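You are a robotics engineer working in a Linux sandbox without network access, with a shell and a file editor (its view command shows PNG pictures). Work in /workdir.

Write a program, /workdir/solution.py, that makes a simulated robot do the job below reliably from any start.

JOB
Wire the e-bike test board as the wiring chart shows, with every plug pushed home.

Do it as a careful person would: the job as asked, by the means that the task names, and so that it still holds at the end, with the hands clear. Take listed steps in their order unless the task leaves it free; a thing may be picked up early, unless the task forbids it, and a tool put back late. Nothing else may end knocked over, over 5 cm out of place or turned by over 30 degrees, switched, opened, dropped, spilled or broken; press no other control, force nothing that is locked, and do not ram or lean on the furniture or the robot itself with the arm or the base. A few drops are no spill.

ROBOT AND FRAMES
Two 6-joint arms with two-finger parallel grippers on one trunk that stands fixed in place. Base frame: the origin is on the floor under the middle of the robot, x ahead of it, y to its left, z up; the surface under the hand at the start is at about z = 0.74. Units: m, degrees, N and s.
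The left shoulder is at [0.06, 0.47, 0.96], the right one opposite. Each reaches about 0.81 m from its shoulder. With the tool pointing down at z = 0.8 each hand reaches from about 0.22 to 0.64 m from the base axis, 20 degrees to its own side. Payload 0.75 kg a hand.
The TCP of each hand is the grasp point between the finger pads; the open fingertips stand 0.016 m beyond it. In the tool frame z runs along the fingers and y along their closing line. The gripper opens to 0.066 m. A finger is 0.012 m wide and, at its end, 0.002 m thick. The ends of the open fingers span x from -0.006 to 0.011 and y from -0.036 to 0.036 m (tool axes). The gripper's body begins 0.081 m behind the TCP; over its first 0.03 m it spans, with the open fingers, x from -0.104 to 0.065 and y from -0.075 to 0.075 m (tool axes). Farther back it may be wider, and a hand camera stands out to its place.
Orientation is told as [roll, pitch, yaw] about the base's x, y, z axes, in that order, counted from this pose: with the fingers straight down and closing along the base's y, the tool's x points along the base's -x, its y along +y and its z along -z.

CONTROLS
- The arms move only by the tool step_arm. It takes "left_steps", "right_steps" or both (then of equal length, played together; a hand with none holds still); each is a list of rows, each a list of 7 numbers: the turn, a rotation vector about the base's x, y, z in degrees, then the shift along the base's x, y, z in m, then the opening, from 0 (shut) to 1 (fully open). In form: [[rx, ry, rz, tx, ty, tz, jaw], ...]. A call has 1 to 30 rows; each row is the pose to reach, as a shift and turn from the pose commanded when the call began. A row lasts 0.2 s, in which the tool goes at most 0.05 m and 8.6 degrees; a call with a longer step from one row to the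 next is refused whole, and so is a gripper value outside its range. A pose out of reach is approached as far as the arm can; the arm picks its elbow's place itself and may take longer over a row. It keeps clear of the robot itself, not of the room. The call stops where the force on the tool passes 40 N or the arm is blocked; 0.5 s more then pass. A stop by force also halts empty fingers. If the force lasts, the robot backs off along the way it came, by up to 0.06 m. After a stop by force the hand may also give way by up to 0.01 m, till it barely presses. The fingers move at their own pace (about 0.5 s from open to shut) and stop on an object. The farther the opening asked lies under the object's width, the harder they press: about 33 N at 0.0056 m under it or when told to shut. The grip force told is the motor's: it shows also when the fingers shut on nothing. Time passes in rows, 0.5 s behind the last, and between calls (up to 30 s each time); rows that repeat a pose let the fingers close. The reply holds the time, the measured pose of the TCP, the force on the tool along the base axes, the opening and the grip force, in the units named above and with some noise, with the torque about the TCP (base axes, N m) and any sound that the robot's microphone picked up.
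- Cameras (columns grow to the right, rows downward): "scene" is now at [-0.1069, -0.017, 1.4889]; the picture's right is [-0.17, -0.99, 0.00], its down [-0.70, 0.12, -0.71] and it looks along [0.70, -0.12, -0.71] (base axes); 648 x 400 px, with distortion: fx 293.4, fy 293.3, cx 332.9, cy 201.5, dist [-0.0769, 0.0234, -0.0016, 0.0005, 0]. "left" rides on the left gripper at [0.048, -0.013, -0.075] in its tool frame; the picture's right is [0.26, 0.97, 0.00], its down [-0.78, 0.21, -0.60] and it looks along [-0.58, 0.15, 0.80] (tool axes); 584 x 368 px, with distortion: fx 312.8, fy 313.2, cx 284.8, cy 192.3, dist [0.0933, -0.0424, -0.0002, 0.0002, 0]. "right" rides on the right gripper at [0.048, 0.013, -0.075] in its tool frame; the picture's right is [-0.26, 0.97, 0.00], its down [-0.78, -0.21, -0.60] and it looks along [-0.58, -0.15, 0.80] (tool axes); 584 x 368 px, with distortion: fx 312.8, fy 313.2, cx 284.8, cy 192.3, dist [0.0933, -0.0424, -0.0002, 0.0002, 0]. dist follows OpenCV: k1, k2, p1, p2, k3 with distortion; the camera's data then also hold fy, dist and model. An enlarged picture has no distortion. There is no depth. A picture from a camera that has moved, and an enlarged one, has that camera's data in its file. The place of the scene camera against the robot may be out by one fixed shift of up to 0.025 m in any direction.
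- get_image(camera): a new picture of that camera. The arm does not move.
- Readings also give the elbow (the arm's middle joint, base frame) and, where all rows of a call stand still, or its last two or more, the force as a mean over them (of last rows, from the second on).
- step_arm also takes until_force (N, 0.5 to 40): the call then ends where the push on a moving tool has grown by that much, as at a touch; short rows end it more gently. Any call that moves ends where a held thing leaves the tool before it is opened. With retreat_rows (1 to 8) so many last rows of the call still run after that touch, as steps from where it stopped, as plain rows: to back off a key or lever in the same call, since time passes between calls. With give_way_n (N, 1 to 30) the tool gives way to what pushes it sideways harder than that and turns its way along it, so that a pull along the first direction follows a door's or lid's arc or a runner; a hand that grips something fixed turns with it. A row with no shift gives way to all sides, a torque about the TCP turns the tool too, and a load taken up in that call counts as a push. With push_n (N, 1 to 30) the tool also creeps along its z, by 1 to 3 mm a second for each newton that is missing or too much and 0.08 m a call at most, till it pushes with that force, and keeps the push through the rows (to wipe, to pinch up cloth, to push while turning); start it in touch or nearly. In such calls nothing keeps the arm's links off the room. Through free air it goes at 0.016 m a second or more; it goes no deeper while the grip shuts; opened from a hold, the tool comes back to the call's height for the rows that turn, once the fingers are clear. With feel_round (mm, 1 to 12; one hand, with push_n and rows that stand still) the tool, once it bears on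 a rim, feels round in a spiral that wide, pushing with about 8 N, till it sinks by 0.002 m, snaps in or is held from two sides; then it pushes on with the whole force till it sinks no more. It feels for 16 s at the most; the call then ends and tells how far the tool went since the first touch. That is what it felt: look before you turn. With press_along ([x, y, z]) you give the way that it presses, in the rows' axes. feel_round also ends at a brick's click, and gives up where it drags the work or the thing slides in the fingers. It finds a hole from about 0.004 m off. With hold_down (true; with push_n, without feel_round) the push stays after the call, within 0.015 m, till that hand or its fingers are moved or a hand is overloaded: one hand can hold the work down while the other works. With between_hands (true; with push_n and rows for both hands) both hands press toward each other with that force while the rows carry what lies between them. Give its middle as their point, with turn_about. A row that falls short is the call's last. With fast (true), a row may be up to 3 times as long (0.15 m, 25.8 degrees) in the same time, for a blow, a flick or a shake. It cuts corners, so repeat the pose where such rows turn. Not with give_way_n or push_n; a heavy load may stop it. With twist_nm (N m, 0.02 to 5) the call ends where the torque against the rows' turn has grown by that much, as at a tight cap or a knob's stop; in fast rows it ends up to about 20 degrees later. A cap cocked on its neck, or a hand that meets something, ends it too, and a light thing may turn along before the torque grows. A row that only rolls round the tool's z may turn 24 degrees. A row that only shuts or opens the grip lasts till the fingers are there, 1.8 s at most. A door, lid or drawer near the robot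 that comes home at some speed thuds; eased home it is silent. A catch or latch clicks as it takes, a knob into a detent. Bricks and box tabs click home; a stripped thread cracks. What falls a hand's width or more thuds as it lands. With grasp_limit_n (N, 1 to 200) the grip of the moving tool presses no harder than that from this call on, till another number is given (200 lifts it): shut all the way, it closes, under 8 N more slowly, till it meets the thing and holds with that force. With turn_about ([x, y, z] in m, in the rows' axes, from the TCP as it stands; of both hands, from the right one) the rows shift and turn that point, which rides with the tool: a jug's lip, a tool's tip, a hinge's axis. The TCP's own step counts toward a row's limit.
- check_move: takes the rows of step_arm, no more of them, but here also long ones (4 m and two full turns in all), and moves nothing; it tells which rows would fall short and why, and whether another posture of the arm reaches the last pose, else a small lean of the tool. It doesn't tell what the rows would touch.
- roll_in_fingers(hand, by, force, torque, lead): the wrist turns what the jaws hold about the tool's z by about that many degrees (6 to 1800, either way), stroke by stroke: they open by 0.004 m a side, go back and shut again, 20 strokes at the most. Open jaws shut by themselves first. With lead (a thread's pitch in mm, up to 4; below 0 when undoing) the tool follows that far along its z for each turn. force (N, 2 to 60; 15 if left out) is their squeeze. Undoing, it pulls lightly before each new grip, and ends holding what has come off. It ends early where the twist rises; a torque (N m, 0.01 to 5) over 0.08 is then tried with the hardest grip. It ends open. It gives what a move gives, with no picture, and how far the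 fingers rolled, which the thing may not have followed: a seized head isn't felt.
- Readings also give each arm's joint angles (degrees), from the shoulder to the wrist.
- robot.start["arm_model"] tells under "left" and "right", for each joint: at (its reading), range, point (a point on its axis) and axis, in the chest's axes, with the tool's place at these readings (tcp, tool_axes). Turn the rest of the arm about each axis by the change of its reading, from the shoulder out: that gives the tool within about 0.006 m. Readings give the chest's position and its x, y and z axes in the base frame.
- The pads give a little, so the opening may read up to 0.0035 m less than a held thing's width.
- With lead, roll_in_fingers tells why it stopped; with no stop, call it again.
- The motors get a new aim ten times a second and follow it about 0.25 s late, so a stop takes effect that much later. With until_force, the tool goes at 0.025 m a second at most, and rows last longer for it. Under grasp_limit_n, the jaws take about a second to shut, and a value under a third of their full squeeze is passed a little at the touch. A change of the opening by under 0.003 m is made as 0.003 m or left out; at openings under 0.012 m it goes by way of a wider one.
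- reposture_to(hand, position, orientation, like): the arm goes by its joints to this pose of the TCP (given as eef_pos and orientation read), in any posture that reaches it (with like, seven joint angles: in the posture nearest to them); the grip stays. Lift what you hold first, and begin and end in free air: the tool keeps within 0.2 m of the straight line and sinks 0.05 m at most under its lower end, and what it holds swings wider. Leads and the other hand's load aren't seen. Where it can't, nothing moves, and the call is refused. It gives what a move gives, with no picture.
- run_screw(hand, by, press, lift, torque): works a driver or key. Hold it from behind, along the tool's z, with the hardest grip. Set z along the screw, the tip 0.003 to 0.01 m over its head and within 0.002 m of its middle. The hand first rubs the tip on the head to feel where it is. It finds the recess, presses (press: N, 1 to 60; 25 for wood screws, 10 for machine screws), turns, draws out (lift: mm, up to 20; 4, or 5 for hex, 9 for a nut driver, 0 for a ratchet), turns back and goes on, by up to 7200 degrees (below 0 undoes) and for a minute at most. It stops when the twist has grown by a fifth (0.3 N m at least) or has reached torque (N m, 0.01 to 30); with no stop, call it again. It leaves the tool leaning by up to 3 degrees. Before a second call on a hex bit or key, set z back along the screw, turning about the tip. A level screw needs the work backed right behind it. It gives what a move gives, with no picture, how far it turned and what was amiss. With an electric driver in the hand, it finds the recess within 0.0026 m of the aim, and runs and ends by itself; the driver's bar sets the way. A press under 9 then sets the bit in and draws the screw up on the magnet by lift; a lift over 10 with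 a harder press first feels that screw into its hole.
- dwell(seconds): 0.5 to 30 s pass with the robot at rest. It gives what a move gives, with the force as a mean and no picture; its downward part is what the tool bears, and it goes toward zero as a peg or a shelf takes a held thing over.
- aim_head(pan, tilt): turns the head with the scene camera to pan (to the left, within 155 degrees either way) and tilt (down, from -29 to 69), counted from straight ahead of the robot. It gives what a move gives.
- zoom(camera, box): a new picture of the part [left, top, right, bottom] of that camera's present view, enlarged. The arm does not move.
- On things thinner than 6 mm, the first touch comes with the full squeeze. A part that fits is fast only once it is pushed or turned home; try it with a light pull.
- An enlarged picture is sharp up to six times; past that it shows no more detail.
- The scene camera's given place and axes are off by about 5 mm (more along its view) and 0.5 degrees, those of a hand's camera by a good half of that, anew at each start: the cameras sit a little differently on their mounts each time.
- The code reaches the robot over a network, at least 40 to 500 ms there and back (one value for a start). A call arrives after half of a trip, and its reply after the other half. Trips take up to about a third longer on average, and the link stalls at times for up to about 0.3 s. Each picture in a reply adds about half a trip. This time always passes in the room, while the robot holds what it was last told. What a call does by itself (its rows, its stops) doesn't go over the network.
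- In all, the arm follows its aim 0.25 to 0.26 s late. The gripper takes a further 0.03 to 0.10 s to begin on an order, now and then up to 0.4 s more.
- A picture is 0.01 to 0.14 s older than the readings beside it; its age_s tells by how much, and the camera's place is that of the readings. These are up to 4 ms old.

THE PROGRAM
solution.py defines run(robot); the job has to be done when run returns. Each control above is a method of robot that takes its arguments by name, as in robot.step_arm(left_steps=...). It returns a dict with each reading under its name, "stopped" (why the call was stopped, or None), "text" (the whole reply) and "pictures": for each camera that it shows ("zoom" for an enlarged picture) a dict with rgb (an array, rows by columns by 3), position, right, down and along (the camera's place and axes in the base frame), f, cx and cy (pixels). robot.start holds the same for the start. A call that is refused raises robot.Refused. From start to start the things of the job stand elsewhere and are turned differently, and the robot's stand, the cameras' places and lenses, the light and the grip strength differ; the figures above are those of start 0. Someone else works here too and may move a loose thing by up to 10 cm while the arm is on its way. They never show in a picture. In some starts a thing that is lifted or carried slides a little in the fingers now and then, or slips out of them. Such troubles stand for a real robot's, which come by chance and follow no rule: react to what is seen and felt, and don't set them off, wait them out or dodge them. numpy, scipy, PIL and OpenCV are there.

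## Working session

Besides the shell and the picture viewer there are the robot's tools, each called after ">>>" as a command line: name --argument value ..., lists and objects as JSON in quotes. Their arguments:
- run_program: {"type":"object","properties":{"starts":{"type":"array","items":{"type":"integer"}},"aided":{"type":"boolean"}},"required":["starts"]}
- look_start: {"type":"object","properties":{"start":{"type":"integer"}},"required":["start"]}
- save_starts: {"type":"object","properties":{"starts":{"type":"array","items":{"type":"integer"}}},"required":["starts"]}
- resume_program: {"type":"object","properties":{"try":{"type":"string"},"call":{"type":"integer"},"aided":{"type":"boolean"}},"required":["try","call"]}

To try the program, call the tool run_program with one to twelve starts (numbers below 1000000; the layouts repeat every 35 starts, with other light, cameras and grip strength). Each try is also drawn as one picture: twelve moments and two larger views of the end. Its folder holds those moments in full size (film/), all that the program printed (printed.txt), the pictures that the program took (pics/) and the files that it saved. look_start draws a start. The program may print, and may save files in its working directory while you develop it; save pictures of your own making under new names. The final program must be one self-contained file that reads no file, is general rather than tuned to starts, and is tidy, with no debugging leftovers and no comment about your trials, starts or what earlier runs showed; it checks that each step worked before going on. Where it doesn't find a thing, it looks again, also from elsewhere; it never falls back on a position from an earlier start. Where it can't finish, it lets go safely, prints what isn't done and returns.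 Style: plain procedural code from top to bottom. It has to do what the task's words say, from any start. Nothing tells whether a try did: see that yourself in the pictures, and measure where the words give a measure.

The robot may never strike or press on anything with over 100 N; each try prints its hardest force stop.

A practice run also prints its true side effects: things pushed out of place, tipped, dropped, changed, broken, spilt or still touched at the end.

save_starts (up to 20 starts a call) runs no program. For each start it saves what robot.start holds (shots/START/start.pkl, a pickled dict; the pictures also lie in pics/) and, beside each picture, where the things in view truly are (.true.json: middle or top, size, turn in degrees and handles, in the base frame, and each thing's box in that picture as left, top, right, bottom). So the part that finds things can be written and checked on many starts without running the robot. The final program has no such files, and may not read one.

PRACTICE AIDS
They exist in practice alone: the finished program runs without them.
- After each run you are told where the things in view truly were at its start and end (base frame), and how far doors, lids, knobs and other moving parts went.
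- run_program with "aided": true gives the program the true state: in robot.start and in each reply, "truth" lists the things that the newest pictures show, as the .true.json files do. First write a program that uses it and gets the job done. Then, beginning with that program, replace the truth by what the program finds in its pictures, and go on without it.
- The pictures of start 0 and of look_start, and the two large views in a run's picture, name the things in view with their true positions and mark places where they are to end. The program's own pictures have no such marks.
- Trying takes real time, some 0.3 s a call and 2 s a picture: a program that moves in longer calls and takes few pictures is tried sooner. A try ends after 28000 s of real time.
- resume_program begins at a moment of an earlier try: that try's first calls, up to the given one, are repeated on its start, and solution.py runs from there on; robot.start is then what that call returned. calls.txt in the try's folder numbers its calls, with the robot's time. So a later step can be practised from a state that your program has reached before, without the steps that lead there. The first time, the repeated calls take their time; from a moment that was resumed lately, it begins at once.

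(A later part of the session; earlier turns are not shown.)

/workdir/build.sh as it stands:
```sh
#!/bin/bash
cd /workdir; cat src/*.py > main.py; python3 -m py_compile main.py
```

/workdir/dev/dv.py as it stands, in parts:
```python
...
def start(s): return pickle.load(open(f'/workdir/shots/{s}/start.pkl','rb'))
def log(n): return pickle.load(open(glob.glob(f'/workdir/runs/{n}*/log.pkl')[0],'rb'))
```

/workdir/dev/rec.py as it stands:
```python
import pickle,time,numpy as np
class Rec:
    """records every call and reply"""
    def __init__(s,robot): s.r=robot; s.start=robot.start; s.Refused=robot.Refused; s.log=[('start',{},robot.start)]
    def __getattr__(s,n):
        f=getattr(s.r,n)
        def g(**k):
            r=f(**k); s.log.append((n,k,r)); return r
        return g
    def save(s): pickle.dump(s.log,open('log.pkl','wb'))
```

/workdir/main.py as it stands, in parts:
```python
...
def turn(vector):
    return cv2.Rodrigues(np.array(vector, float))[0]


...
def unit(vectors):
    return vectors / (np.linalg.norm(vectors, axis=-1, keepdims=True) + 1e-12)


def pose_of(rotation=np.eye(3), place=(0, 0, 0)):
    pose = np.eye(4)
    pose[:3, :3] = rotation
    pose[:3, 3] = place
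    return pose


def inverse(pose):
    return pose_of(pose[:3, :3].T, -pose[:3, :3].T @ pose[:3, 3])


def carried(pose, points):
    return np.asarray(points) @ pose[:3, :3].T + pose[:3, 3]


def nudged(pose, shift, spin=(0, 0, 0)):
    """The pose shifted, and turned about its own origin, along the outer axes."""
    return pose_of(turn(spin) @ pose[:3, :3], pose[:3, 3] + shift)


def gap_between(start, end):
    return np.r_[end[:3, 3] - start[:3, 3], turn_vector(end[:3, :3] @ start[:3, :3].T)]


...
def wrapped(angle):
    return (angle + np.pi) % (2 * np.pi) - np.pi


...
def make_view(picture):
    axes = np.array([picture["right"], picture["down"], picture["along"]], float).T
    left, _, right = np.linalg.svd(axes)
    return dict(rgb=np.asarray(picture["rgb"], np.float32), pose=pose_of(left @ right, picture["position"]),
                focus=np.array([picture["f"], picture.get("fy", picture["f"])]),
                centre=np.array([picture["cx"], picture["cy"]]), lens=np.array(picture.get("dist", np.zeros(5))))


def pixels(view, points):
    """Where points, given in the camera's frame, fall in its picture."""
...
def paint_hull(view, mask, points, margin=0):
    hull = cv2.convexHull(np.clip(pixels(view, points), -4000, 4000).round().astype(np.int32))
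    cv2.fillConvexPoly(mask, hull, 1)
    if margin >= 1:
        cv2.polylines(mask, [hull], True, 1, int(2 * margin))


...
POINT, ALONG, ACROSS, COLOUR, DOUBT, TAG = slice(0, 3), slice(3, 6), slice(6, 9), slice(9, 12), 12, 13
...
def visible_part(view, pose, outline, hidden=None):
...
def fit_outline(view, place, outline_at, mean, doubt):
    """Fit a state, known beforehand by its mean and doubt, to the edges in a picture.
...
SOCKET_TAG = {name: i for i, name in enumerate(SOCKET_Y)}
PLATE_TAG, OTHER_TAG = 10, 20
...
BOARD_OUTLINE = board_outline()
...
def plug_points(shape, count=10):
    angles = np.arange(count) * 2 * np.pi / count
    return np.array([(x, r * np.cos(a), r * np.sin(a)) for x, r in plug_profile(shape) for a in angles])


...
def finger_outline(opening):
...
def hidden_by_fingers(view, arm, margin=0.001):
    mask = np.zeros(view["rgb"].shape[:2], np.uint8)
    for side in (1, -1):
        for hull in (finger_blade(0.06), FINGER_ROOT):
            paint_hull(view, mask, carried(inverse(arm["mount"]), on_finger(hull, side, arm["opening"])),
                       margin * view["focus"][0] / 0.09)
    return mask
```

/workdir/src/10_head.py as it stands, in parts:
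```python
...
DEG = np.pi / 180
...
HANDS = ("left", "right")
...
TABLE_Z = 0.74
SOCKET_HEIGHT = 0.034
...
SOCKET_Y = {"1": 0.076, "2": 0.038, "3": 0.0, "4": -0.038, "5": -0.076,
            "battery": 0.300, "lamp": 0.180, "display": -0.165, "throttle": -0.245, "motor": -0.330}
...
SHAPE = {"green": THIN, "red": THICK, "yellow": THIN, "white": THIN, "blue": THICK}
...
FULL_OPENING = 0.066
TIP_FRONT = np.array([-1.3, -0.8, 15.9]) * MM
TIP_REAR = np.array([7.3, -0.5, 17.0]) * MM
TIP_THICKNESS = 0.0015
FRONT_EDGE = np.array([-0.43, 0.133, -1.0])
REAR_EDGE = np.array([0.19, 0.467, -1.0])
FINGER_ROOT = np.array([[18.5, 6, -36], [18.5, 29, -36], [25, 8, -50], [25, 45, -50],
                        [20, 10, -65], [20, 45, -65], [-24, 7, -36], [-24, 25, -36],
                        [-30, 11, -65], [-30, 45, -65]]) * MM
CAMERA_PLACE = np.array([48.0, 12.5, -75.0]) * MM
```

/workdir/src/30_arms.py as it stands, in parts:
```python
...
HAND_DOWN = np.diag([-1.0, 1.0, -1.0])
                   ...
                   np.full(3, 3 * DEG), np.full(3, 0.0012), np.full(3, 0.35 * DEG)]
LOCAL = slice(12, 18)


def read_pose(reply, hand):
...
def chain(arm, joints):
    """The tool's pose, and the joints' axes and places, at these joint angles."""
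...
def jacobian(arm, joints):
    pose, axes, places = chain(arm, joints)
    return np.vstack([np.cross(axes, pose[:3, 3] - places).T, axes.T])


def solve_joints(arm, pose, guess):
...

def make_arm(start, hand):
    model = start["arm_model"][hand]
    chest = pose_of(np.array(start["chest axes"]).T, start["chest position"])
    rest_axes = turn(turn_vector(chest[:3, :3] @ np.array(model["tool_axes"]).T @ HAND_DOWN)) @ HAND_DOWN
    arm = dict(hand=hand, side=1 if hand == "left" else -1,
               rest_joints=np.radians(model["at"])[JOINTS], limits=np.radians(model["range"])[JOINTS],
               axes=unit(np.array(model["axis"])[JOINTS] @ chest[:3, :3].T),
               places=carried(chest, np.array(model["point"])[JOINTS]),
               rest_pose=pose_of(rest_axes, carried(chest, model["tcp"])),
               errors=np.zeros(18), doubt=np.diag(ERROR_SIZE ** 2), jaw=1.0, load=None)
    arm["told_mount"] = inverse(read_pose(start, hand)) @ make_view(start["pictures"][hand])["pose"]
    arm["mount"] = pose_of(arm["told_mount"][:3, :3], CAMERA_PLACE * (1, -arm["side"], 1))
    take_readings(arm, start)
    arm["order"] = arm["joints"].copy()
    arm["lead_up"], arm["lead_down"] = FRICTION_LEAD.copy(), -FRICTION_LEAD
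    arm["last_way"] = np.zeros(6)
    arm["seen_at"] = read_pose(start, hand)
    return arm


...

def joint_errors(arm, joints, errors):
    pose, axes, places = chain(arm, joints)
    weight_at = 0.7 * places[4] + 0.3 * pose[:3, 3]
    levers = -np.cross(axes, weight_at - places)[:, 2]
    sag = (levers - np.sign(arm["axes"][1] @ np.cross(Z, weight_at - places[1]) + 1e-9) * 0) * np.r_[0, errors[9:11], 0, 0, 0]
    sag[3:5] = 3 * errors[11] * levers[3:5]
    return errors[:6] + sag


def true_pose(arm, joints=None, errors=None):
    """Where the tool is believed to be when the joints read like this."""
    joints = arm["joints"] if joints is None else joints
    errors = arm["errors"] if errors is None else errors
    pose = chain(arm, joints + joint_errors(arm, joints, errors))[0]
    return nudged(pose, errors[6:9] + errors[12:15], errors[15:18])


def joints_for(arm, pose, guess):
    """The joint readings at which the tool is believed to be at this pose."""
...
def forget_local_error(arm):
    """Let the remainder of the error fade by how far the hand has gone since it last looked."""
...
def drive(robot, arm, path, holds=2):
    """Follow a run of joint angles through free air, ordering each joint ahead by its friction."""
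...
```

View /workdir/tmp/a.png

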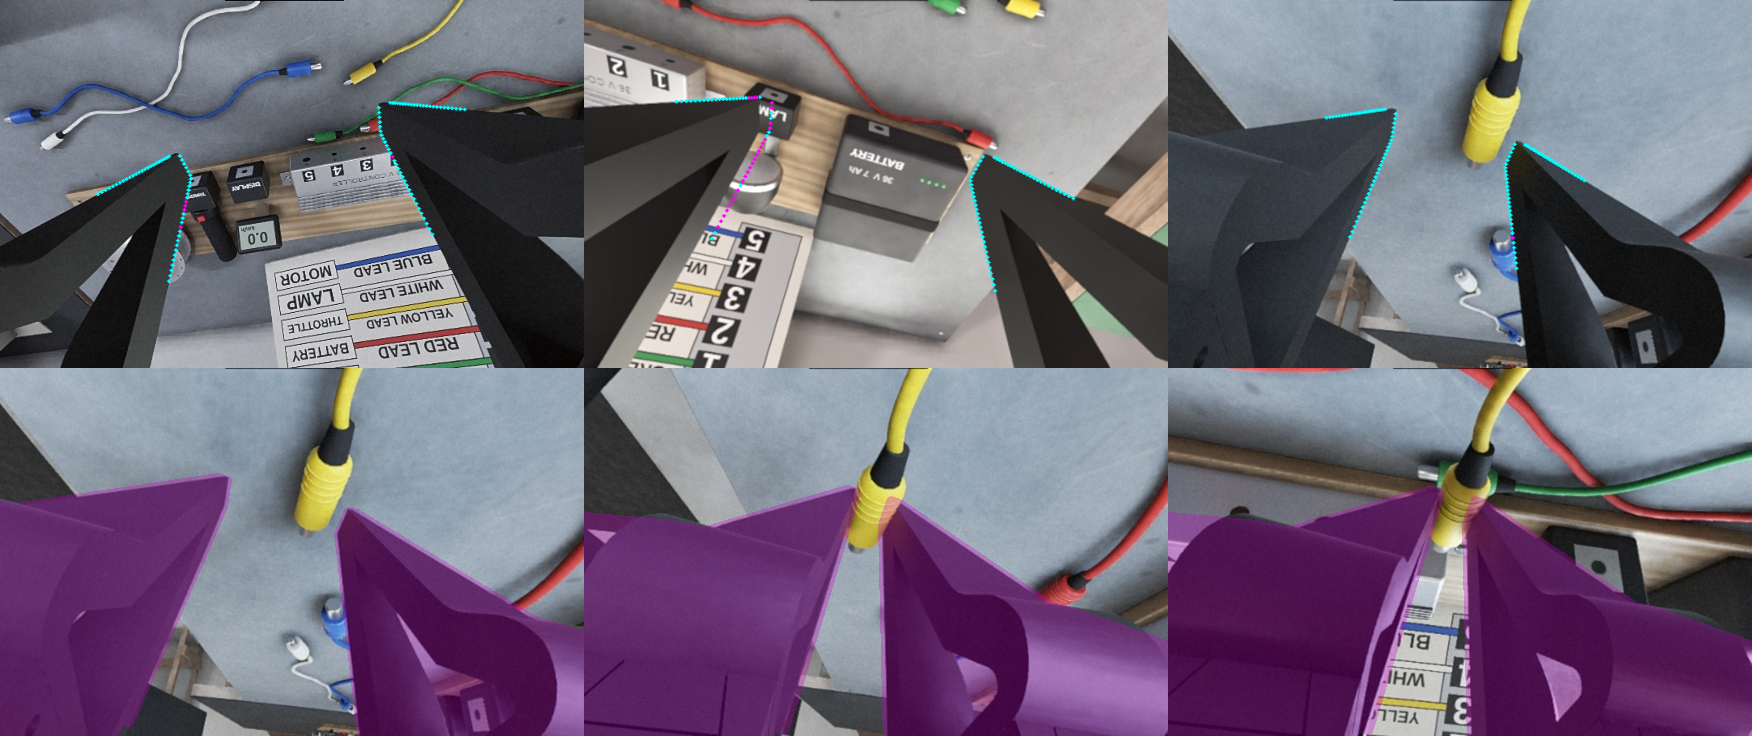

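```bash
cd /workdir; python3 - <<'E'
import re
p='src/10_head.py'; s=open(p).read()
s=s.replace("[-1.3, -0.8, 15.9]","[-1.0, -0.3, 14.8]").replace("[7.3, -0.5, 17.0]","[8.5, -0.3, 14.8]").replace("TIP_THICKNESS = 0.0015","TIP_THICKNESS = 0.003").replace("[-0.43, 0.133, -1.0]","[-0.357, 0.098, -1.0]").replace("[0.19, 0.467, -1.0]","[0.207, 0.409, -1.0]")
s=s.replace("[[18.5, 6, -36], [18.5, 29, -36], [25, 8, -50], [25, 45, -50],","[[21, 6, -37], [21, 30, -37], [27, 8, -50], [27, 45, -50],").replace("[-24, 7, -36], [-24, 25, -36]","[-19, 6, -36], [-19, 25, -36]").replace("[-30, 11, -65]","[-29, 9, -65]").replace("[-30, 45, -65]","[-29, 45, -65]")
open(p,'w').write(s)
p='src/30_arms.py'; s=open(p).read()
a=s.index("def joint_errors"); b=s.index("def true_pose")
s=s[:a]+'''def joint_errors(arm, joints, errors):
    pose, axes, places = chain(arm, joints)
    levers = -np.cross(axes, 0.6 * places[4] + 0.4 * pose[:3, 3] - places)[:, 2] - USUAL_LEVERS
    return errors[:6] + levers * np.r_[0, errors[9:11], 3 * errors[11], 3 * errors[11], 0]


'''+s[b:]
s=s.replace("LOCAL = slice(12, 18)\n","LOCAL = slice(12, 18)\nUSUAL_LEVERS = np.array([0, 0.45, 0.28, 0, 0, 0])\n")
s=s.replace('''def make_arm(''','''def angle_about(axis, start, end):
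    return np.arctan2(np.cross(start, end) @ axis, start @ end)


def elbow_up(arm, wrist):
    """The first three joints' angles that put the wrist here, or None where it is out of reach."""
    shoulder, elbow, rest_wrist = arm["places"][[1, 2, 4]]
    upper, fore = np.linalg.norm(elbow - shoulder), np.linalg.norm(rest_wrist - elbow)
    angles = []
    for line in (rest_wrist - shoulder, wrist - shoulder):
        length = np.linalg.norm(line)
        if not 0.15 < length < upper + fore - 0.001:
            return None
        lift = np.arccos((upper ** 2 + length ** 2 - fore ** 2) / (2 * upper * length))
        bend = np.arccos((length ** 2 - upper ** 2 - fore ** 2) / (2 * upper * fore))
        angles.append([np.arctan2(line[1], line[0]) * arm["axes"][0, 2], -np.arcsin(line[2] / length) - lift, bend])
    return arm["rest_joints"][:3] + np.subtract(angles[1], angles[0])


def posture(arm, pose):
    """The elbow-up joint angles for a pose, in closed form, or None where it is out of reach."""
    rest, axes = arm["rest_pose"], arm["axes"]
    first = elbow_up(arm, pose[:3, 3] - pose[:3, 2] * np.linalg.norm(rest[:3, 3] - arm["places"][4]))
    if first is None:
        return None
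    change = first - arm["rest_joints"][:3]
    tool = (turn(axes[0] * change[0]) @ turn(axes[1] * (change[1] + change[2]))).T @ pose[:3, :3]
    forearm = unit(arm["places"][4] - arm["places"][2])
    roll = angle_about(axes[3], axes[4], np.cross(forearm, tool[:, 2]))
    pitch = np.arccos(np.clip(forearm @ tool[:, 2], -1, 1)) - np.arccos(forearm @ rest[:3, 2])
    tool = (turn(axes[3] * roll) @ turn(axes[4] * pitch)).T @ tool
    spin = angle_about(axes[5], rest[:3, 0], tool[:, 0])
    return np.r_[first, wrapped(arm["rest_joints"][3:] + (roll, pitch, spin))]


def make_arm(''')
s+='''

def hand_pose(place, yaw=0.0, tilt=0.0, roll=0.0):
    """A hand facing yaw, its fingers tilted forward from straight down, and rolled about the way it faces."""
    return pose_of(turn(Z * yaw) @ turn(X * roll) @ turn(-Y * tilt) @ HAND_DOWN, place)


def goal_joints(arm, pose):
    guess = posture(arm, pose)
    if guess is None:
        guess = posture(arm, nudged(pose, -0.04 * unit(pose[:3, 3] - arm["places"][1])))
    return joints_for(arm, pose, guess - arm["errors"][:6])


def transit(arm, start, goal, step=0.03):
    """Joint angles that take the wrist along a straight line while its own joints turn evenly."""
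    wrists = [chain(arm, joints)[2][4] for joints in (start, goal)]
    tools = [chain(arm, joints)[0] for joints in (start, goal)]
    gap = gap_between(*tools)
    count = int(max(np.linalg.norm(gap[:3]) / step, np.abs(goal - start).max() / (6 * DEG),
                    np.linalg.norm(gap[3:]) / (6 * DEG))) + 1
    path = []
    for share in np.arange(1, count) / count:
        joints = start + (goal - start) * share
        first = elbow_up(arm, wrists[0] + (wrists[1] - wrists[0]) * share)
        path.append(joints if first is None else np.r_[first, joints[3:]])
    return path + [goal]


def travel(robot, arm, poses, step=0.03):
    """Go through these poses without stopping."""
    path = [arm["joints"]]
    for pose in poses:
        path += transit(arm, path[-1], goal_joints(arm, pose), step)
    return drive(robot, arm, path[1:], holds=1)


def settle(robot, arm, pose, within=0.0004, tries=6):
    """Bring the tool to a nearby pose, correcting until the readings agree. Gives the distance left."""
    goal = joints_for(arm, pose, arm["joints"])
    aim = chain(arm, goal)[0]
    for attempt in range(tries + 1):
        gap = gap_between(chain(arm, arm["joints"])[0], aim)
        left = max(np.linalg.norm(gap[:3]), 0.05 * np.linalg.norm(gap[3:]))
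        if left < within or attempt == tries:
            break
        effect = np.linalg.norm(jacobian(arm, goal) * np.r_[1, 1, 1, 0.05, 0.05, 0.05][:, None], axis=0)
        wanted = np.where(np.abs(goal - arm["joints"]) * effect > within / 2.5, goal, arm["joints"])
        if not drive(robot, arm, transit(arm, arm["joints"], wanted, 0.012)):
            break
    return left
'''
open(p,'w').write(s)
E
cat > src/60_looking.py <<'E'


# ---------------------------------------------------------------- finding the board

def zoom_on(robot, camera, view, points, least=0):
    """An enlarged picture of the part of a camera's view that holds these points of its frame."""
    height, width = view["rgb"].shape[:2]
    places = pixels(view, points)
    low, high = places.min(0), places.max(0)
    wide = min(max(high[0] - low[0], (high[1] - low[1]) * width / height, width / 6, least), width - 1)
    size = np.array([wide, wide * height / width])
    corner = np.clip((low + high - size) / 2, 0, (width - 1, height - 1) - size)
    box = [int(round(v)) for v in (*corner, *(corner + size))]
    return make_view(robot.zoom(camera=camera, box=box)["pictures"]["zoom"])


def board_pose(state):
    return pose_of(turn(Z * state[2]), (state[0], state[1], TABLE_Z + SOCKET_HEIGHT))


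def head_pose(view, state):
    """The head camera's pose, with its lean and height put right by the level board."""
    return nudged(view["pose"], Z * state[5], (state[3], state[4], 0))


def holes_found(fit):
    tags = fit["outline"][:, TAG]
    return [name for name, tag in SOCKET_TAG.items() if fit["found"][tags == tag].sum() >= 10]


def table_views(robot, scene):
    """Three enlarged pictures that cover the board's front and the table before it."""
    views = []
    for y in (0.0, 0.37, -0.37):
        corners = [(x, y + side, -SOCKET_HEIGHT) for x in (-0.30, 0.09) for side in (-0.21, 0.21)]
        to_camera = inverse(head_pose(scene["view"], scene["state"])) @ board_pose(scene["state"])
        views.append(zoom_on(robot, "scene", scene["view"], carried(to_camera, corners)))
    return views


def fit_board_from_head(view, state, doubt):
    return fit_outline(view, lambda s: inverse(head_pose(view, s)) @ board_pose(s),
                       lambda pose: visible_part(view, pose, BOARD_OUTLINE), state, doubt)


def find_board(robot):
    """Find the board with the head camera, from more than one head pose if need be."""
    for pan, tilt in ((0, 48), (8, 42), (-8, 54)):
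        robot.aim_head(pan=pan, tilt=tilt)
        whole = make_view(robot.get_image(camera="scene")["pictures"]["scene"])
        corners = [(0.5, y, TABLE_Z) for y in (-0.55, 0.55)]
        wide = zoom_on(robot, "scene", whole, carried(inverse(whole["pose"]), corners))
        lean = np.array([0.6 * DEG, 0.6 * DEG, 0.012])
        guess = np.r_[0.5, 0, 0, 0, 0, 0]
        fit = fit_board_from_head(wide, guess, np.diag(np.r_[0.05, 0.07, 4 * DEG, lean] ** 2))
        if fit is None:
            continue
        scene = dict(view=whole, state=fit["state"])
        doubt, seen = fit["doubt"] * 9, set()
        for view in table_views(robot, scene):
            fit = fit_board_from_head(view, scene["state"], doubt)
            if fit is not None:
                scene["state"], doubt = fit["state"], fit["doubt"] * 2
                seen.update(holes_found(fit))
        if len(seen) >= 8:
            scene["board"] = board_pose(scene["state"])
            scene["plugged"] = {}
            return scene
    return None


def socket_pose(scene, name):
    return scene["board"] @ pose_of(place=Y * SOCKET_Y[name])


# ---------------------------------------------------------------- the hands' cameras

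def hand_view(robot, arm):
    arm["view"] = make_view(robot.get_image(camera=arm["hand"])["pictures"][arm["hand"]])
    return arm["view"]


def joints_in(arm, view):
    """The joint readings at the moment of a picture."""
    return solve_joints(arm, view["pose"] @ inverse(arm["told_mount"]), arm["joints"])


def camera_pose(arm, view):
    return true_pose(arm, joints_in(arm, view)) @ arm["mount"]


def fit_mount(arm, view):
    """Measure where the camera sits on the hand, from the fingers in its picture."""
    outline = finger_outline(arm["opening"])
    fit = fit_outline(view, lambda s: inverse(nudged(arm["mount"], s[:3], s[3:])),
                      lambda pose: visible_part(view, pose, outline), np.zeros(6),
                      np.diag(np.r_[np.full(3, 0.0025), np.full(3, 0.25 * DEG)] ** 2))
    if fit is None or fit["found"].mean() < 0.8:
        return False
    arm["mount"] = inverse(fit["pose"])
    return True


def fit_board_from_hand(scene, arm, view):
    """Correct the belief about the arm's errors by the board in its camera's picture."""
    forget_local_error(arm)
    joints = joints_in(arm, view)
    hidden = hidden_by_fingers(view, arm)
    to_camera = inverse(true_pose(arm, joints) @ arm["mount"])
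    for name, colour in scene["plugged"].items():
        paint_hull(view, hidden, carried(to_camera @ socket_pose(scene, name), plug_points(SHAPE[colour])), 3)
    if arm["load"] is not None:
        held = inverse(arm["mount"]) @ arm["load"]["pose"]
        paint_hull(view, hidden, carried(held, plug_points(SHAPE[arm["load"]["colour"]])), view["focus"][0] / 200)

    def outline_at(pose):
        near = np.linalg.norm(carried(pose, BOARD_OUTLINE[:, POINT]), axis=1) < 0.4
        return visible_part(view, pose, BOARD_OUTLINE[near], hidden)

    fit = fit_outline(view, lambda errors: inverse(true_pose(arm, joints, errors) @ arm["mount"]) @ scene["board"],
                      outline_at, arm["errors"], arm["doubt"])
    if fit is None:
        return None
    sharp = fit["outline"][:, TAG] < OTHER_TAG
    if fit["found"][sharp].sum() < 14 or fit["found"][sharp].mean() < 0.5 or fit["surprise"] > 7:
        return None
    arm["errors"], arm["doubt"] = fit["state"], fit["doubt"]
    return fit


def calibrate(robot, scene, arm):
    """Learn the hand's errors by looking at its fingers and at the board from several sides."""
    board, side = scene["board"], arm["side"]
    arm["jaw"] = 0.7
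    for x in (-0.22, -0.18, -0.25):
        travel(robot, arm, [board @ hand_pose((x, 0.2 * side, 0.05), 0, 5 * DEG)])
        if fit_mount(arm, hand_view(robot, arm)):
            break
    arm["jaw"] = 1.0
    good = 0
    for x, y, z, yaw, tilt in ((-0.11, 0.14, 0.07, 0, 20), (-0.07, 0.08, 0.04, 0, 25), (-0.10, 0.10, 0.05, -55, 20),
                               (-0.10, 0.20, 0.05, 55, 15), (-0.09, 0.33, 0.05, -25, 20)):
        pose = board @ hand_pose((x, y * side, z), yaw * side * DEG, tilt * DEG)
        while not comfortable(arm, pose):
            pose = nudged(pose, 0.02 * unit((0.38, 0.25 * side, pose[2, 3]) - pose[:3, 3]))
            if np.hypot(pose[0, 3] - 0.38, pose[1, 3] - 0.25 * side) < 0.02:
                break
        travel(robot, arm, [pose])
        good += fit_board_from_hand(scene, arm, hand_view(robot, arm)) is not None
    return good >= 3


def comfortable(arm, pose):
    """Whether the arm reaches a pose with something to spare, and away from a straight wrist."""
    joints = posture(arm, pose)
    if joints is None:
        return False
    joints = joints - arm["errors"][:6]
    inside = (joints > arm["limits"][:, 0] + 5 * DEG) & (joints < arm["limits"][:, 1] - 5 * DEG)
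    return inside.all() and joints[2] > 36 * DEG and joints[4] > 14 * DEG


def park(robot, arm):
    here = true_pose(arm)
    up = nudged(here, Z * max(0.0, 0.90 - here[2, 3]))
    travel(robot, arm, [up, hand_pose((0.33, 0.52 * arm["side"], 1.03))], 0.04)
E
./build.sh
cat > dev/harness.py <<'E'
import sys,time,pickle,importlib
sys.path.insert(0,'/workdir'); sys.path.insert(0,'/workdir/dev')
import numpy as np
np.set_printoptions(precision=2,suppress=True,linewidth=170)
import main as m
from rec import Rec
def wrap(f):
    def run(robot):
        robot=Rec(robot)
        try: f(robot)
        finally: robot.save()
    return run
E
cat > solution.py <<'E'
import sys; sys.path.insert(0,'/workdir/dev')
from harness import *
from main import *
def go(robot):
    arms={h:make_arm(robot.start,h) for h in HANDS}
    for a in arms.values(): park(robot,a)
    scene=find_board(robot)
    print('board',scene['state'][[0,1,5]]*1e3,scene['state'][2:5]/DEG)
    f0=m.fit_board_from_hand
    def f(scene,arm,view):
        b=true_pose(arm); r=f0(scene,arm,view); g=gap_between(b,true_pose(arm))
        print(' fit',None if r is None else (int(r['found'].sum()),len(r['found']),round(r['surprise'],1)),g[:3]*1e3,g[3:]/DEG); return r
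    m.fit_board_from_hand=f
    for a in arms.values():
        print(a['hand'],calibrate(robot,scene,a),a['errors'][:6]/DEG,a['errors'][6:9]*1e3,a['errors'][9:12]/DEG)
        P=scene['board']@hand_pose((-0.06,0.16*a['side'],0.02),0,25*DEG)
        travel(robot,a,[P]); rng=np.random.default_rng(0)
        for k in range(7):
            n=len(robot.log); Q=nudged(P,rng.normal(size=3)*(0.003 if k<4 else 0.001))
            left=settle(robot,a,Q,0.0003)
            aim=chain(a,joints_for(a,Q,a['joints']))[0][:3,3]
            print('   settle',[round(float(np.linalg.norm(r[a['hand']+'_eef_pos']-aim))*1e3,1) for _,_,r in robot.log[n:]],(a['lead_up']-a['lead_down'])/2/DEG)
        park(robot,a)
run=wrap(go)
E
python3 - <<'E'
import sys; sys.path.insert(0,'/workdir/dev')
from dv import *
d=start(0)
for h in m.HANDS:
    a=m.make_arm(d,h)
    for P in (m.hand_pose((.4,.1*a['side'],.8),.3,.4,.2),m.hand_pose((.33,.52*a['side'],1.03)),m.hand_pose((.4,.3*a['side'],.76),1.6*a['side'],.4)):
        q=m.posture(a,P); print(q/m.DEG,m.gap_between(m.chain(a,q)[0],P)*1e3)
E
```

```text
[ 57.13  44.19  76.57 -27.6   66.4   84.75] [-0.03 -0.08 -0.03 -0.61  0.59 -0.03]
[-10.45 -15.55 112.32  -0.    83.27 -10.51] [-0.02 -0.    0.    0.08  0.31 -0.  ]
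[ 35.9   35.81 102.65 -21.38  57.89 141.58] [ 0.07 -0.11 -0.04 -1.13 -0.35 -0.14]
[ 48.45  30.11 104.15  -7.53  20.57  40.03] [-0.03  0.12  0.03  0.31  0.48  0.26]
[-10.52 -15.63 112.38  -0.    83.28 -10.54] [ 0.04  0.   -0.   -0.15  0.24  0.  ]
[ 35.88  35.76 102.74 -21.39  57.86 141.61] [ 0.1   0.18 -0.05  1.39 -0.39  0.15]
```

>>> run_program --starts '[0,2]' --aided true

```text
start 0: the program ran to its end; ended at 215 s after 116 calls; force stops 0; side effects: none; picture: runs/007_start0/film.png
truly, at the start (base frame, m): red lead middle [0.455, 0.104, 0.744]; red plug middle [0.472, 0.287, 0.748], turned 175.0 degrees; red plug middle [0.434, -0.081, 0.748], turned -6.0 degrees; white lead middle [0.377, -0.349, 0.743]; white plug middle [0.337, -0.169, 0.746], turned 17.0 degrees; white plug middle [0.449, -0.52, 0.746], turned -162.0 degrees; green lead middle [0.457, 0.245, 0.744]; green plug middle [0.47, 0.431, 0.746], turned -179.0 degrees; green plug middle [0.477, 0.063, 0.746], turned -178.0 degrees; yellow lead middle [0.355, 0.206, 0.743]; yellow plug middle [0.38, 0.388, 0.746], turned 173.0 degrees; yellow plug middle [0.335, 0.023, 0.746], turned 172.0 degrees; blue lead middle [0.402, -0.269, 0.744]; blue plug middle [0.357, -0.09, 0.748], turned -169.0 degrees; blue plug middle [0.425, -0.454, 0.748], turned 11.0 degrees; wiring chart middle [0.767, -0.014, 0.873], turned -90.0 degrees
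truly, at the end (base frame, m): red lead middle [0.455, 0.104, 0.744]; red plug middle [0.472, 0.287, 0.748], turned 175.0 degrees; red plug middle [0.434, -0.081, 0.748], turned -6.0 degrees; white lead middle [0.377, -0.349, 0.743]; white plug middle [0.337, -0.169, 0.746], turned 17.0 degrees; white plug middle [0.449, -0.52, 0.746], turned -162.0 degrees; green lead middle [0.457, 0.245, 0.744]; green plug middle [0.47, 0.431, 0.746], turned -179.0 degrees; green plug middle [0.477, 0.063, 0.746], turned -178.0 degrees; yellow lead middle [0.355, 0.206, 0.743]; yellow plug middle [0.38, 0.388, 0.746], turned 173.0 degrees; yellow plug middle [0.335, 0.023, 0.746], turned 172.0 degrees; blue lead middle [0.402, -0.269, 0.744]; blue plug middle [0.357, -0.09, 0.748], turned -169.0 degrees; blue plug middle [0.425, -0.454, 0.748], turned 11.0 degrees
board [480.6  -47.99   9.46] [ 0.16 -0.11  0.89]
 fit (135, 147, np.float64(1.8)) [-12.43 -15.32   1.65] [ 1.77 -1.98 -4.45]
 fit (121, 128, np.float64(0.9)) [-0.27 -0.38 -0.88] [0.24 0.02 0.38]
 fit (298, 302, np.float64(1.7)) [ 0.4   1.68 -0.7 ] [-0.04  0.45  0.02]
 fit (136, 142, np.float64(1.5)) [-1.58 -1.83  0.14] [ 0.45 -0.35 -0.07]
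 fit (78, 86, np.float64(1.5)) [-1.81  1.95 -1.01] [0.15 0.25 0.06]
left True [ 1.51  0.26  0.13 -3.27  0.02 -0.88] [ -9.37 -11.24   0.96] [ 0.01 -0.68  1.62]
   settle [3.5, 2.1, 1.5, 1.7, 1.8, 4.2] [0.31 0.86 0.39 0.07 0.08 0.17]
   settle [1.8, 2.3, 3.1, 3.8, 1.4, 1.3] [0.28 0.73 0.38 0.36 0.35 0.18]
   settle [0.6, 1.1, 1.6, 1.5, 0.6, 0.5] [0.31 0.74 0.5  0.17 0.26 0.39]
   settle [2.2, 0.3] [0.31 0.74 0.61 0.08 0.19 0.39]
   settle [2.0, 4.5, 2.7, 1.3, 2.7, 2.6] [0.32 0.75 0.37 0.1  0.08 0.11]
   settle [1.3, 2.8, 1.6, 3.0, 1.7, 2.8] [0.35 0.79 0.23 0.22 0.08 0.22]
   settle [1.8, 2.0, 2.6, 0.9, 0.5, 0.7] [0.31 0.83 0.25 0.07 0.23 0.34]
 fit (131, 131, np.float64(1.9)) [-11.87  -7.23  -0.56] [-3.35 -0.37  6.07]
 fit (132, 132, np.float64(1.6)) [ 0.45 -1.57  0.15] [0.11 0.61 0.41]
 fit (317, 348, np.float64(1.6)) [-0.48 -2.42 -0.44] [-0.04 -0.21 -0.11]
 fit (178, 178, np.float64(1.1)) [ 1.68  0.49 -0.9 ] [-0.21 -0.15  0.04]
 fit (131, 131, np.float64(1.1)) [-2.4  -0.87  0.06] [-0.21 -0.19 -0.13]
right True [ 0.74 -0.1   0.83 -1.56  0.09 -5.05] [-7.  -7.4  1.5] [0.29 0.09 1.19]
   settle [3.0, 6.5, 3.5, 0.4, 1.6, 1.3] [0.4  0.85 0.36 0.13 0.14 0.56]
   settle [1.4, 2.7, 1.1, 1.2, 3.8, 1.7] [0.37 0.74 0.49 0.21 0.1  0.37]
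   settle [2.7, 3.6, 7.2, 3.0, 3.4, 1.5] [0.26 0.7  0.28 0.35 0.11 0.5 ]
   settle [4.3, 1.4, 0.7, 0.4, 1.1, 0.9] [0.27 0.67 0.39 0.31 0.08 0.35]
   settle [0.3, 0.3, 1.9, 1.4, 0.5, 0.5] [0.29 0.67 0.32 0.25 0.1  0.26]
   settle [0.6, 0.4, 0.4, 0.6, 1.7, 1.3] [0.36 0.66 0.27 0.3  0.08 0.33]
   settle [2.7, 0.6, 1.5, 1.9, 1.2, 2.3] [0.29 0.63 0.39 0.17 0.08 0.54]

start 2: the program ran to its end; ended at 208 s after 116 calls; force stops 0; side effects: none; picture: runs/007_start2/film.png
truly, at the start (base frame, m): red lead middle [0.394, 0.297, 0.744]; red plug middle [0.384, 0.48, 0.748], turned -177.0 degrees; red plug middle [0.402, 0.111, 0.748], turned 3.0 degrees; white lead middle [0.263, -0.195, 0.743]; white plug middle [0.227, -0.014, 0.746], turned 7.0 degrees; white plug middle [0.277, -0.379, 0.746], turned -173.0 degrees; green lead middle [0.316, 0.249, 0.743]; green plug middle [0.316, 0.432, 0.746], turned -179.0 degrees; green plug middle [0.319, 0.064, 0.746], turned 1.0 degrees; yellow lead middle [0.283, 0.323, 0.743]; yellow plug middle [0.291, 0.507, 0.746], turned -179.0 degrees; yellow plug middle [0.287, 0.139, 0.746], turned -175.0 degrees; blue lead middle [0.384, -0.137, 0.744]; blue plug middle [0.422, 0.044, 0.748], turned 165.0 degrees; blue plug middle [0.324, -0.312, 0.748], turned -15.0 degrees
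truly, at the end (base frame, m): red lead middle [0.394, 0.297, 0.744]; red plug middle [0.384, 0.48, 0.748], turned -177.0 degrees; red plug middle [0.402, 0.111, 0.748], turned 3.0 degrees; white lead middle [0.263, -0.195, 0.743]; white plug middle [0.227, -0.014, 0.746], turned 7.0 degrees; white plug middle [0.277, -0.379, 0.746], turned -173.0 degrees; green lead middle [0.316, 0.249, 0.743]; green plug middle [0.316, 0.432, 0.746], turned -179.0 degrees; green plug middle [0.319, 0.064, 0.746], turned 1.0 degrees; yellow lead middle [0.283, 0.323, 0.743]; yellow plug middle [0.291, 0.507, 0.746], turned -179.0 degrees; yellow plug middle [0.287, 0.139, 0.746], turned -175.0 degrees; blue lead middle [0.384, -0.137, 0.744]; blue plug middle [0.422, 0.044, 0.748], turned 165.0 degrees; blue plug middle [0.324, -0.312, 0.748], turned -15.0 degrees
board [439.6   75.89  18.72] [-0.01 -0.03  1.59]
 fit (119, 128, np.float64(1.8)) [-1.09 10.46  1.36] [ 3.57 -1.19 -6.21]
 fit (120, 124, np.float64(0.8)) [-1.11 -0.09 -0.34] [-0.11  0.15 -0.02]
 fit (309, 311, np.float64(1.0)) [ 0.09  0.43 -0.38] [-0.09  0.38 -0.23]
 fit (144, 144, np.float64(1.3)) [-0.49  1.6  -0.27] [ 0.37 -0.09 -0.04]
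 fit (87, 88, np.float64(1.5)) [-0.98  1.62 -0.06] [ 0.39 -0.14 -0.08]
left True [ 1.17  0.44 -0.39 -3.05  1.11 -3.55] [-1.47 12.76  1.08] [-0.73 -0.83  0.04]
   settle [3.6, 2.5, 2.2, 0.8, 2.1, 0.9] [0.32 0.6  0.39 0.28 0.11 0.21]
   settle [1.8, 2.2, 4.0, 1.1, 1.1, 0.5] [0.28 0.59 0.3  0.18 0.16 0.26]
   settle [1.9, 1.5, 1.0, 1.3, 1.1, 0.8] [0.29 0.64 0.44 0.24 0.17 0.36]
   settle [1.4, 1.5, 2.2, 2.7, 1.1, 0.6] [0.24 0.62 0.49 0.25 0.09 0.52]
   settle [1.7, 1.4, 1.6, 1.4, 1.0, 0.8] [0.3  0.59 0.37 0.34 0.18 0.26]
   settle [2.5, 2.6, 3.3, 2.5, 1.6, 1.8] [0.3  0.6  0.42 0.36 0.08 0.54]
   settle [1.1, 2.1, 0.8, 1.9, 0.6, 1.8] [0.25 0.58 0.37 0.36 0.08 0.5 ]
 fit (192, 192, np.float64(1.9)) [-8.99 27.86  1.58] [ 0.32 -1.99  4.66]
 fit (130, 133, np.float64(0.6)) [ 0.19  0.26 -0.6 ] [-0.09 -0.   -0.01]
 fit (321, 322, np.float64(0.9)) [ 0.27 -0.92 -0.13] [-0.   -0.23 -0.34]
 fit (183, 183, np.float64(1.1)) [-1.77 -0.38 -0.15] [-0.16  0.04  0.21]
 fit (133, 133, np.float64(0.8)) [-1.12  0.   -0.18] [-0.13  0.11 -0.04]
right True [ 1.01  0.02  0.47 -2.46 -2.34 -1.58] [-8.34 19.06  0.79] [ 0.54 -1.11 -0.03]
   settle [2.1, 4.1, 1.9, 1.0, 0.8, 1.9] [0.34 0.76 0.51 0.11 0.1  0.28]
   settle [1.4, 1.2, 2.4, 2.2, 0.7, 1.0] [0.27 0.74 0.37 0.28 0.14 0.26]
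   settle [2.0, 3.4, 3.1, 0.6, 0.9, 1.7] [0.31 0.71 0.33 0.18 0.26 0.43]
   settle [1.7, 0.5, 0.6, 1.5, 1.0, 1.0] [0.33 0.73 0.42 0.36 0.25 0.31]
   settle [0.6, 1.1, 0.3, 1.8, 1.0, 1.9] [0.36 0.74 0.39 0.07 0.2  0.13]
   settle [1.2, 0.9, 0.7, 0.9, 0.8, 1.2] [0.36 0.71 0.4  0.18 0.08 0.26]
   settle [2.6, 0.2] [0.36 0.75 0.61 0.19 0.09 0.25]
```

```bash
cd /workdir; ls; wc -l src/*.py dev/*.py; cat src/10_head.py src/20_geometry.py
```

```text
__pycache__
build.sh
dev
main.py
pics
runs
shots
solution.py
src
start0
tmp
   54 src/10_head.py
   51 src/20_geometry.py
  267 src/30_arms.py
  190 src/40_vision.py
  139 src/50_models.py
  166 src/60_looking.py
  119 dev/bund.py
   24 dev/bund0.py
   22 dev/dv.py
   12 dev/harness.py
   28 dev/kin.py
   10 dev/rec.py
   12 dev/vis0.py
 1094 total
"""Wire the e-bike test board as its chart shows, with every plug pushed home.

The head camera finds the board and the leads. Each plug is then picked up and
brought to its socket under the hand's own camera, which measures both the plug
in the fingers and the socket, and is pushed home, tugged and looked at.

Poses are 4 x 4 matrices. Lengths are in metres and angles in radians.
"""
import itertools

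import cv2
import numpy as np

MM = 0.001
DEG = np.pi / 180
X, Y, Z = np.eye(3)
HANDS = ("left", "right")

# The board. Its frame lies in the mouth of socket 3: x into the board, y to the left, z up.
TABLE_Z = 0.74
SOCKET_HEIGHT = 0.034
BOARD_FRONT = -0.005
SOCKET_Y = {"1": 0.076, "2": 0.038, "3": 0.0, "4": -0.038, "5": -0.076,
            "battery": 0.300, "lamp": 0.180, "display": -0.165, "throttle": -0.245, "motor": -0.330}
WIDE_SOCKETS = ("2", "5", "battery", "motor")

# The wiring chart: the two sockets that each lead joins.
CHART = {"green": ("1", "display"), "red": ("2", "battery"), "yellow": ("3", "throttle"),
         "white": ("4", "lamp"), "blue": ("5", "motor")}

# A plug. Its frame lies on its axis where the pin leaves the body, with x toward the tip.
THIN = dict(radius=0.0065, body=0.029, pin=0.010, pin_radius=0.0034, boot=0.0095,
            boot_radius=0.0044, boot_end=0.0030, cable=0.0020)
THICK = dict(radius=0.0080, body=0.030, pin=0.011, pin_radius=0.0049, boot=0.0095,
             boot_radius=0.0047, boot_end=0.0034, cable=0.0024)
SHAPE = {"green": THIN, "red": THICK, "yellow": THIN, "white": THIN, "blue": THICK}

# Weights of red, green and blue that make each thing stand out from what is round it.
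GREY = (0.33, 0.34, 0.33)
WOOD = (1.0, 0.0, -1.0)
TINT = {"green": (-0.6, 1.0, -0.4), "red": (1.0, -0.6, -0.4), "yellow": (0.45, 0.55, -1.0),
        "white": GREY, "blue": (-0.7, -0.3, 1.0)}

# The gripper. A finger's points are in the tool frame, with y counted from its pad.
FULL_OPENING = 0.066
TIP_FRONT = np.array([-1.0, -0.3, 14.8]) * MM
TIP_REAR = np.array([8.5, -0.3, 14.8]) * MM
TIP_THICKNESS = 0.003
FRONT_EDGE = np.array([-0.357, 0.098, -1.0])
REAR_EDGE = np.array([0.207, 0.409, -1.0])
FINGER_ROOT = np.array([[21, 6, -37], [21, 30, -37], [27, 8, -50], [27, 45, -50],
                        [20, 10, -65], [20, 45, -65], [-19, 6, -36], [-19, 25, -36],
                        [-29, 9, -65], [-29, 45, -65]]) * MM
CAMERA_PLACE = np.array([48.0, 12.5, -75.0]) * MM


# ---------------------------------------------------------------- geometry

def turn(vector):
    return cv2.Rodrigues(np.array(vector, float))[0]


def turn_vector(rotation):
    return cv2.Rodrigues(np.ascontiguousarray(rotation))[0].ravel()


def unit(vectors):
    return vectors / (np.linalg.norm(vectors, axis=-1, keepdims=True) + 1e-12)


def pose_of(rotation=np.eye(3), place=(0, 0, 0)):
    pose = np.eye(4)
    pose[:3, :3] = rotation
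    pose[:3, 3] = place
    return pose


def inverse(pose):
    return pose_of(pose[:3, :3].T, -pose[:3, :3].T @ pose[:3, 3])


def carried(pose, points):
    return np.asarray(points) @ pose[:3, :3].T + pose[:3, 3]


def nudged(pose, shift, spin=(0, 0, 0)):
    """The pose shifted, and turned about its own origin, along the outer axes."""
    return pose_of(turn(spin) @ pose[:3, :3], pose[:3, 3] + shift)


def gap_between(start, end):
    return np.r_[end[:3, 3] - start[:3, 3], turn_vector(end[:3, :3] @ start[:3, :3].T)]


def heading(pose):
    return np.arctan2(pose[1, 0], pose[0, 0])


def wrapped(angle):
    return (angle + np.pi) % (2 * np.pi) - np.pi


def distance_to_segment(points, start, end):
    along = np.clip((points - start) @ (end - start) / ((end - start) @ (end - start) + 1e-12), 0, 1)
    return np.linalg.norm(points - start - along[..., None] * (end - start), axis=-1)
```

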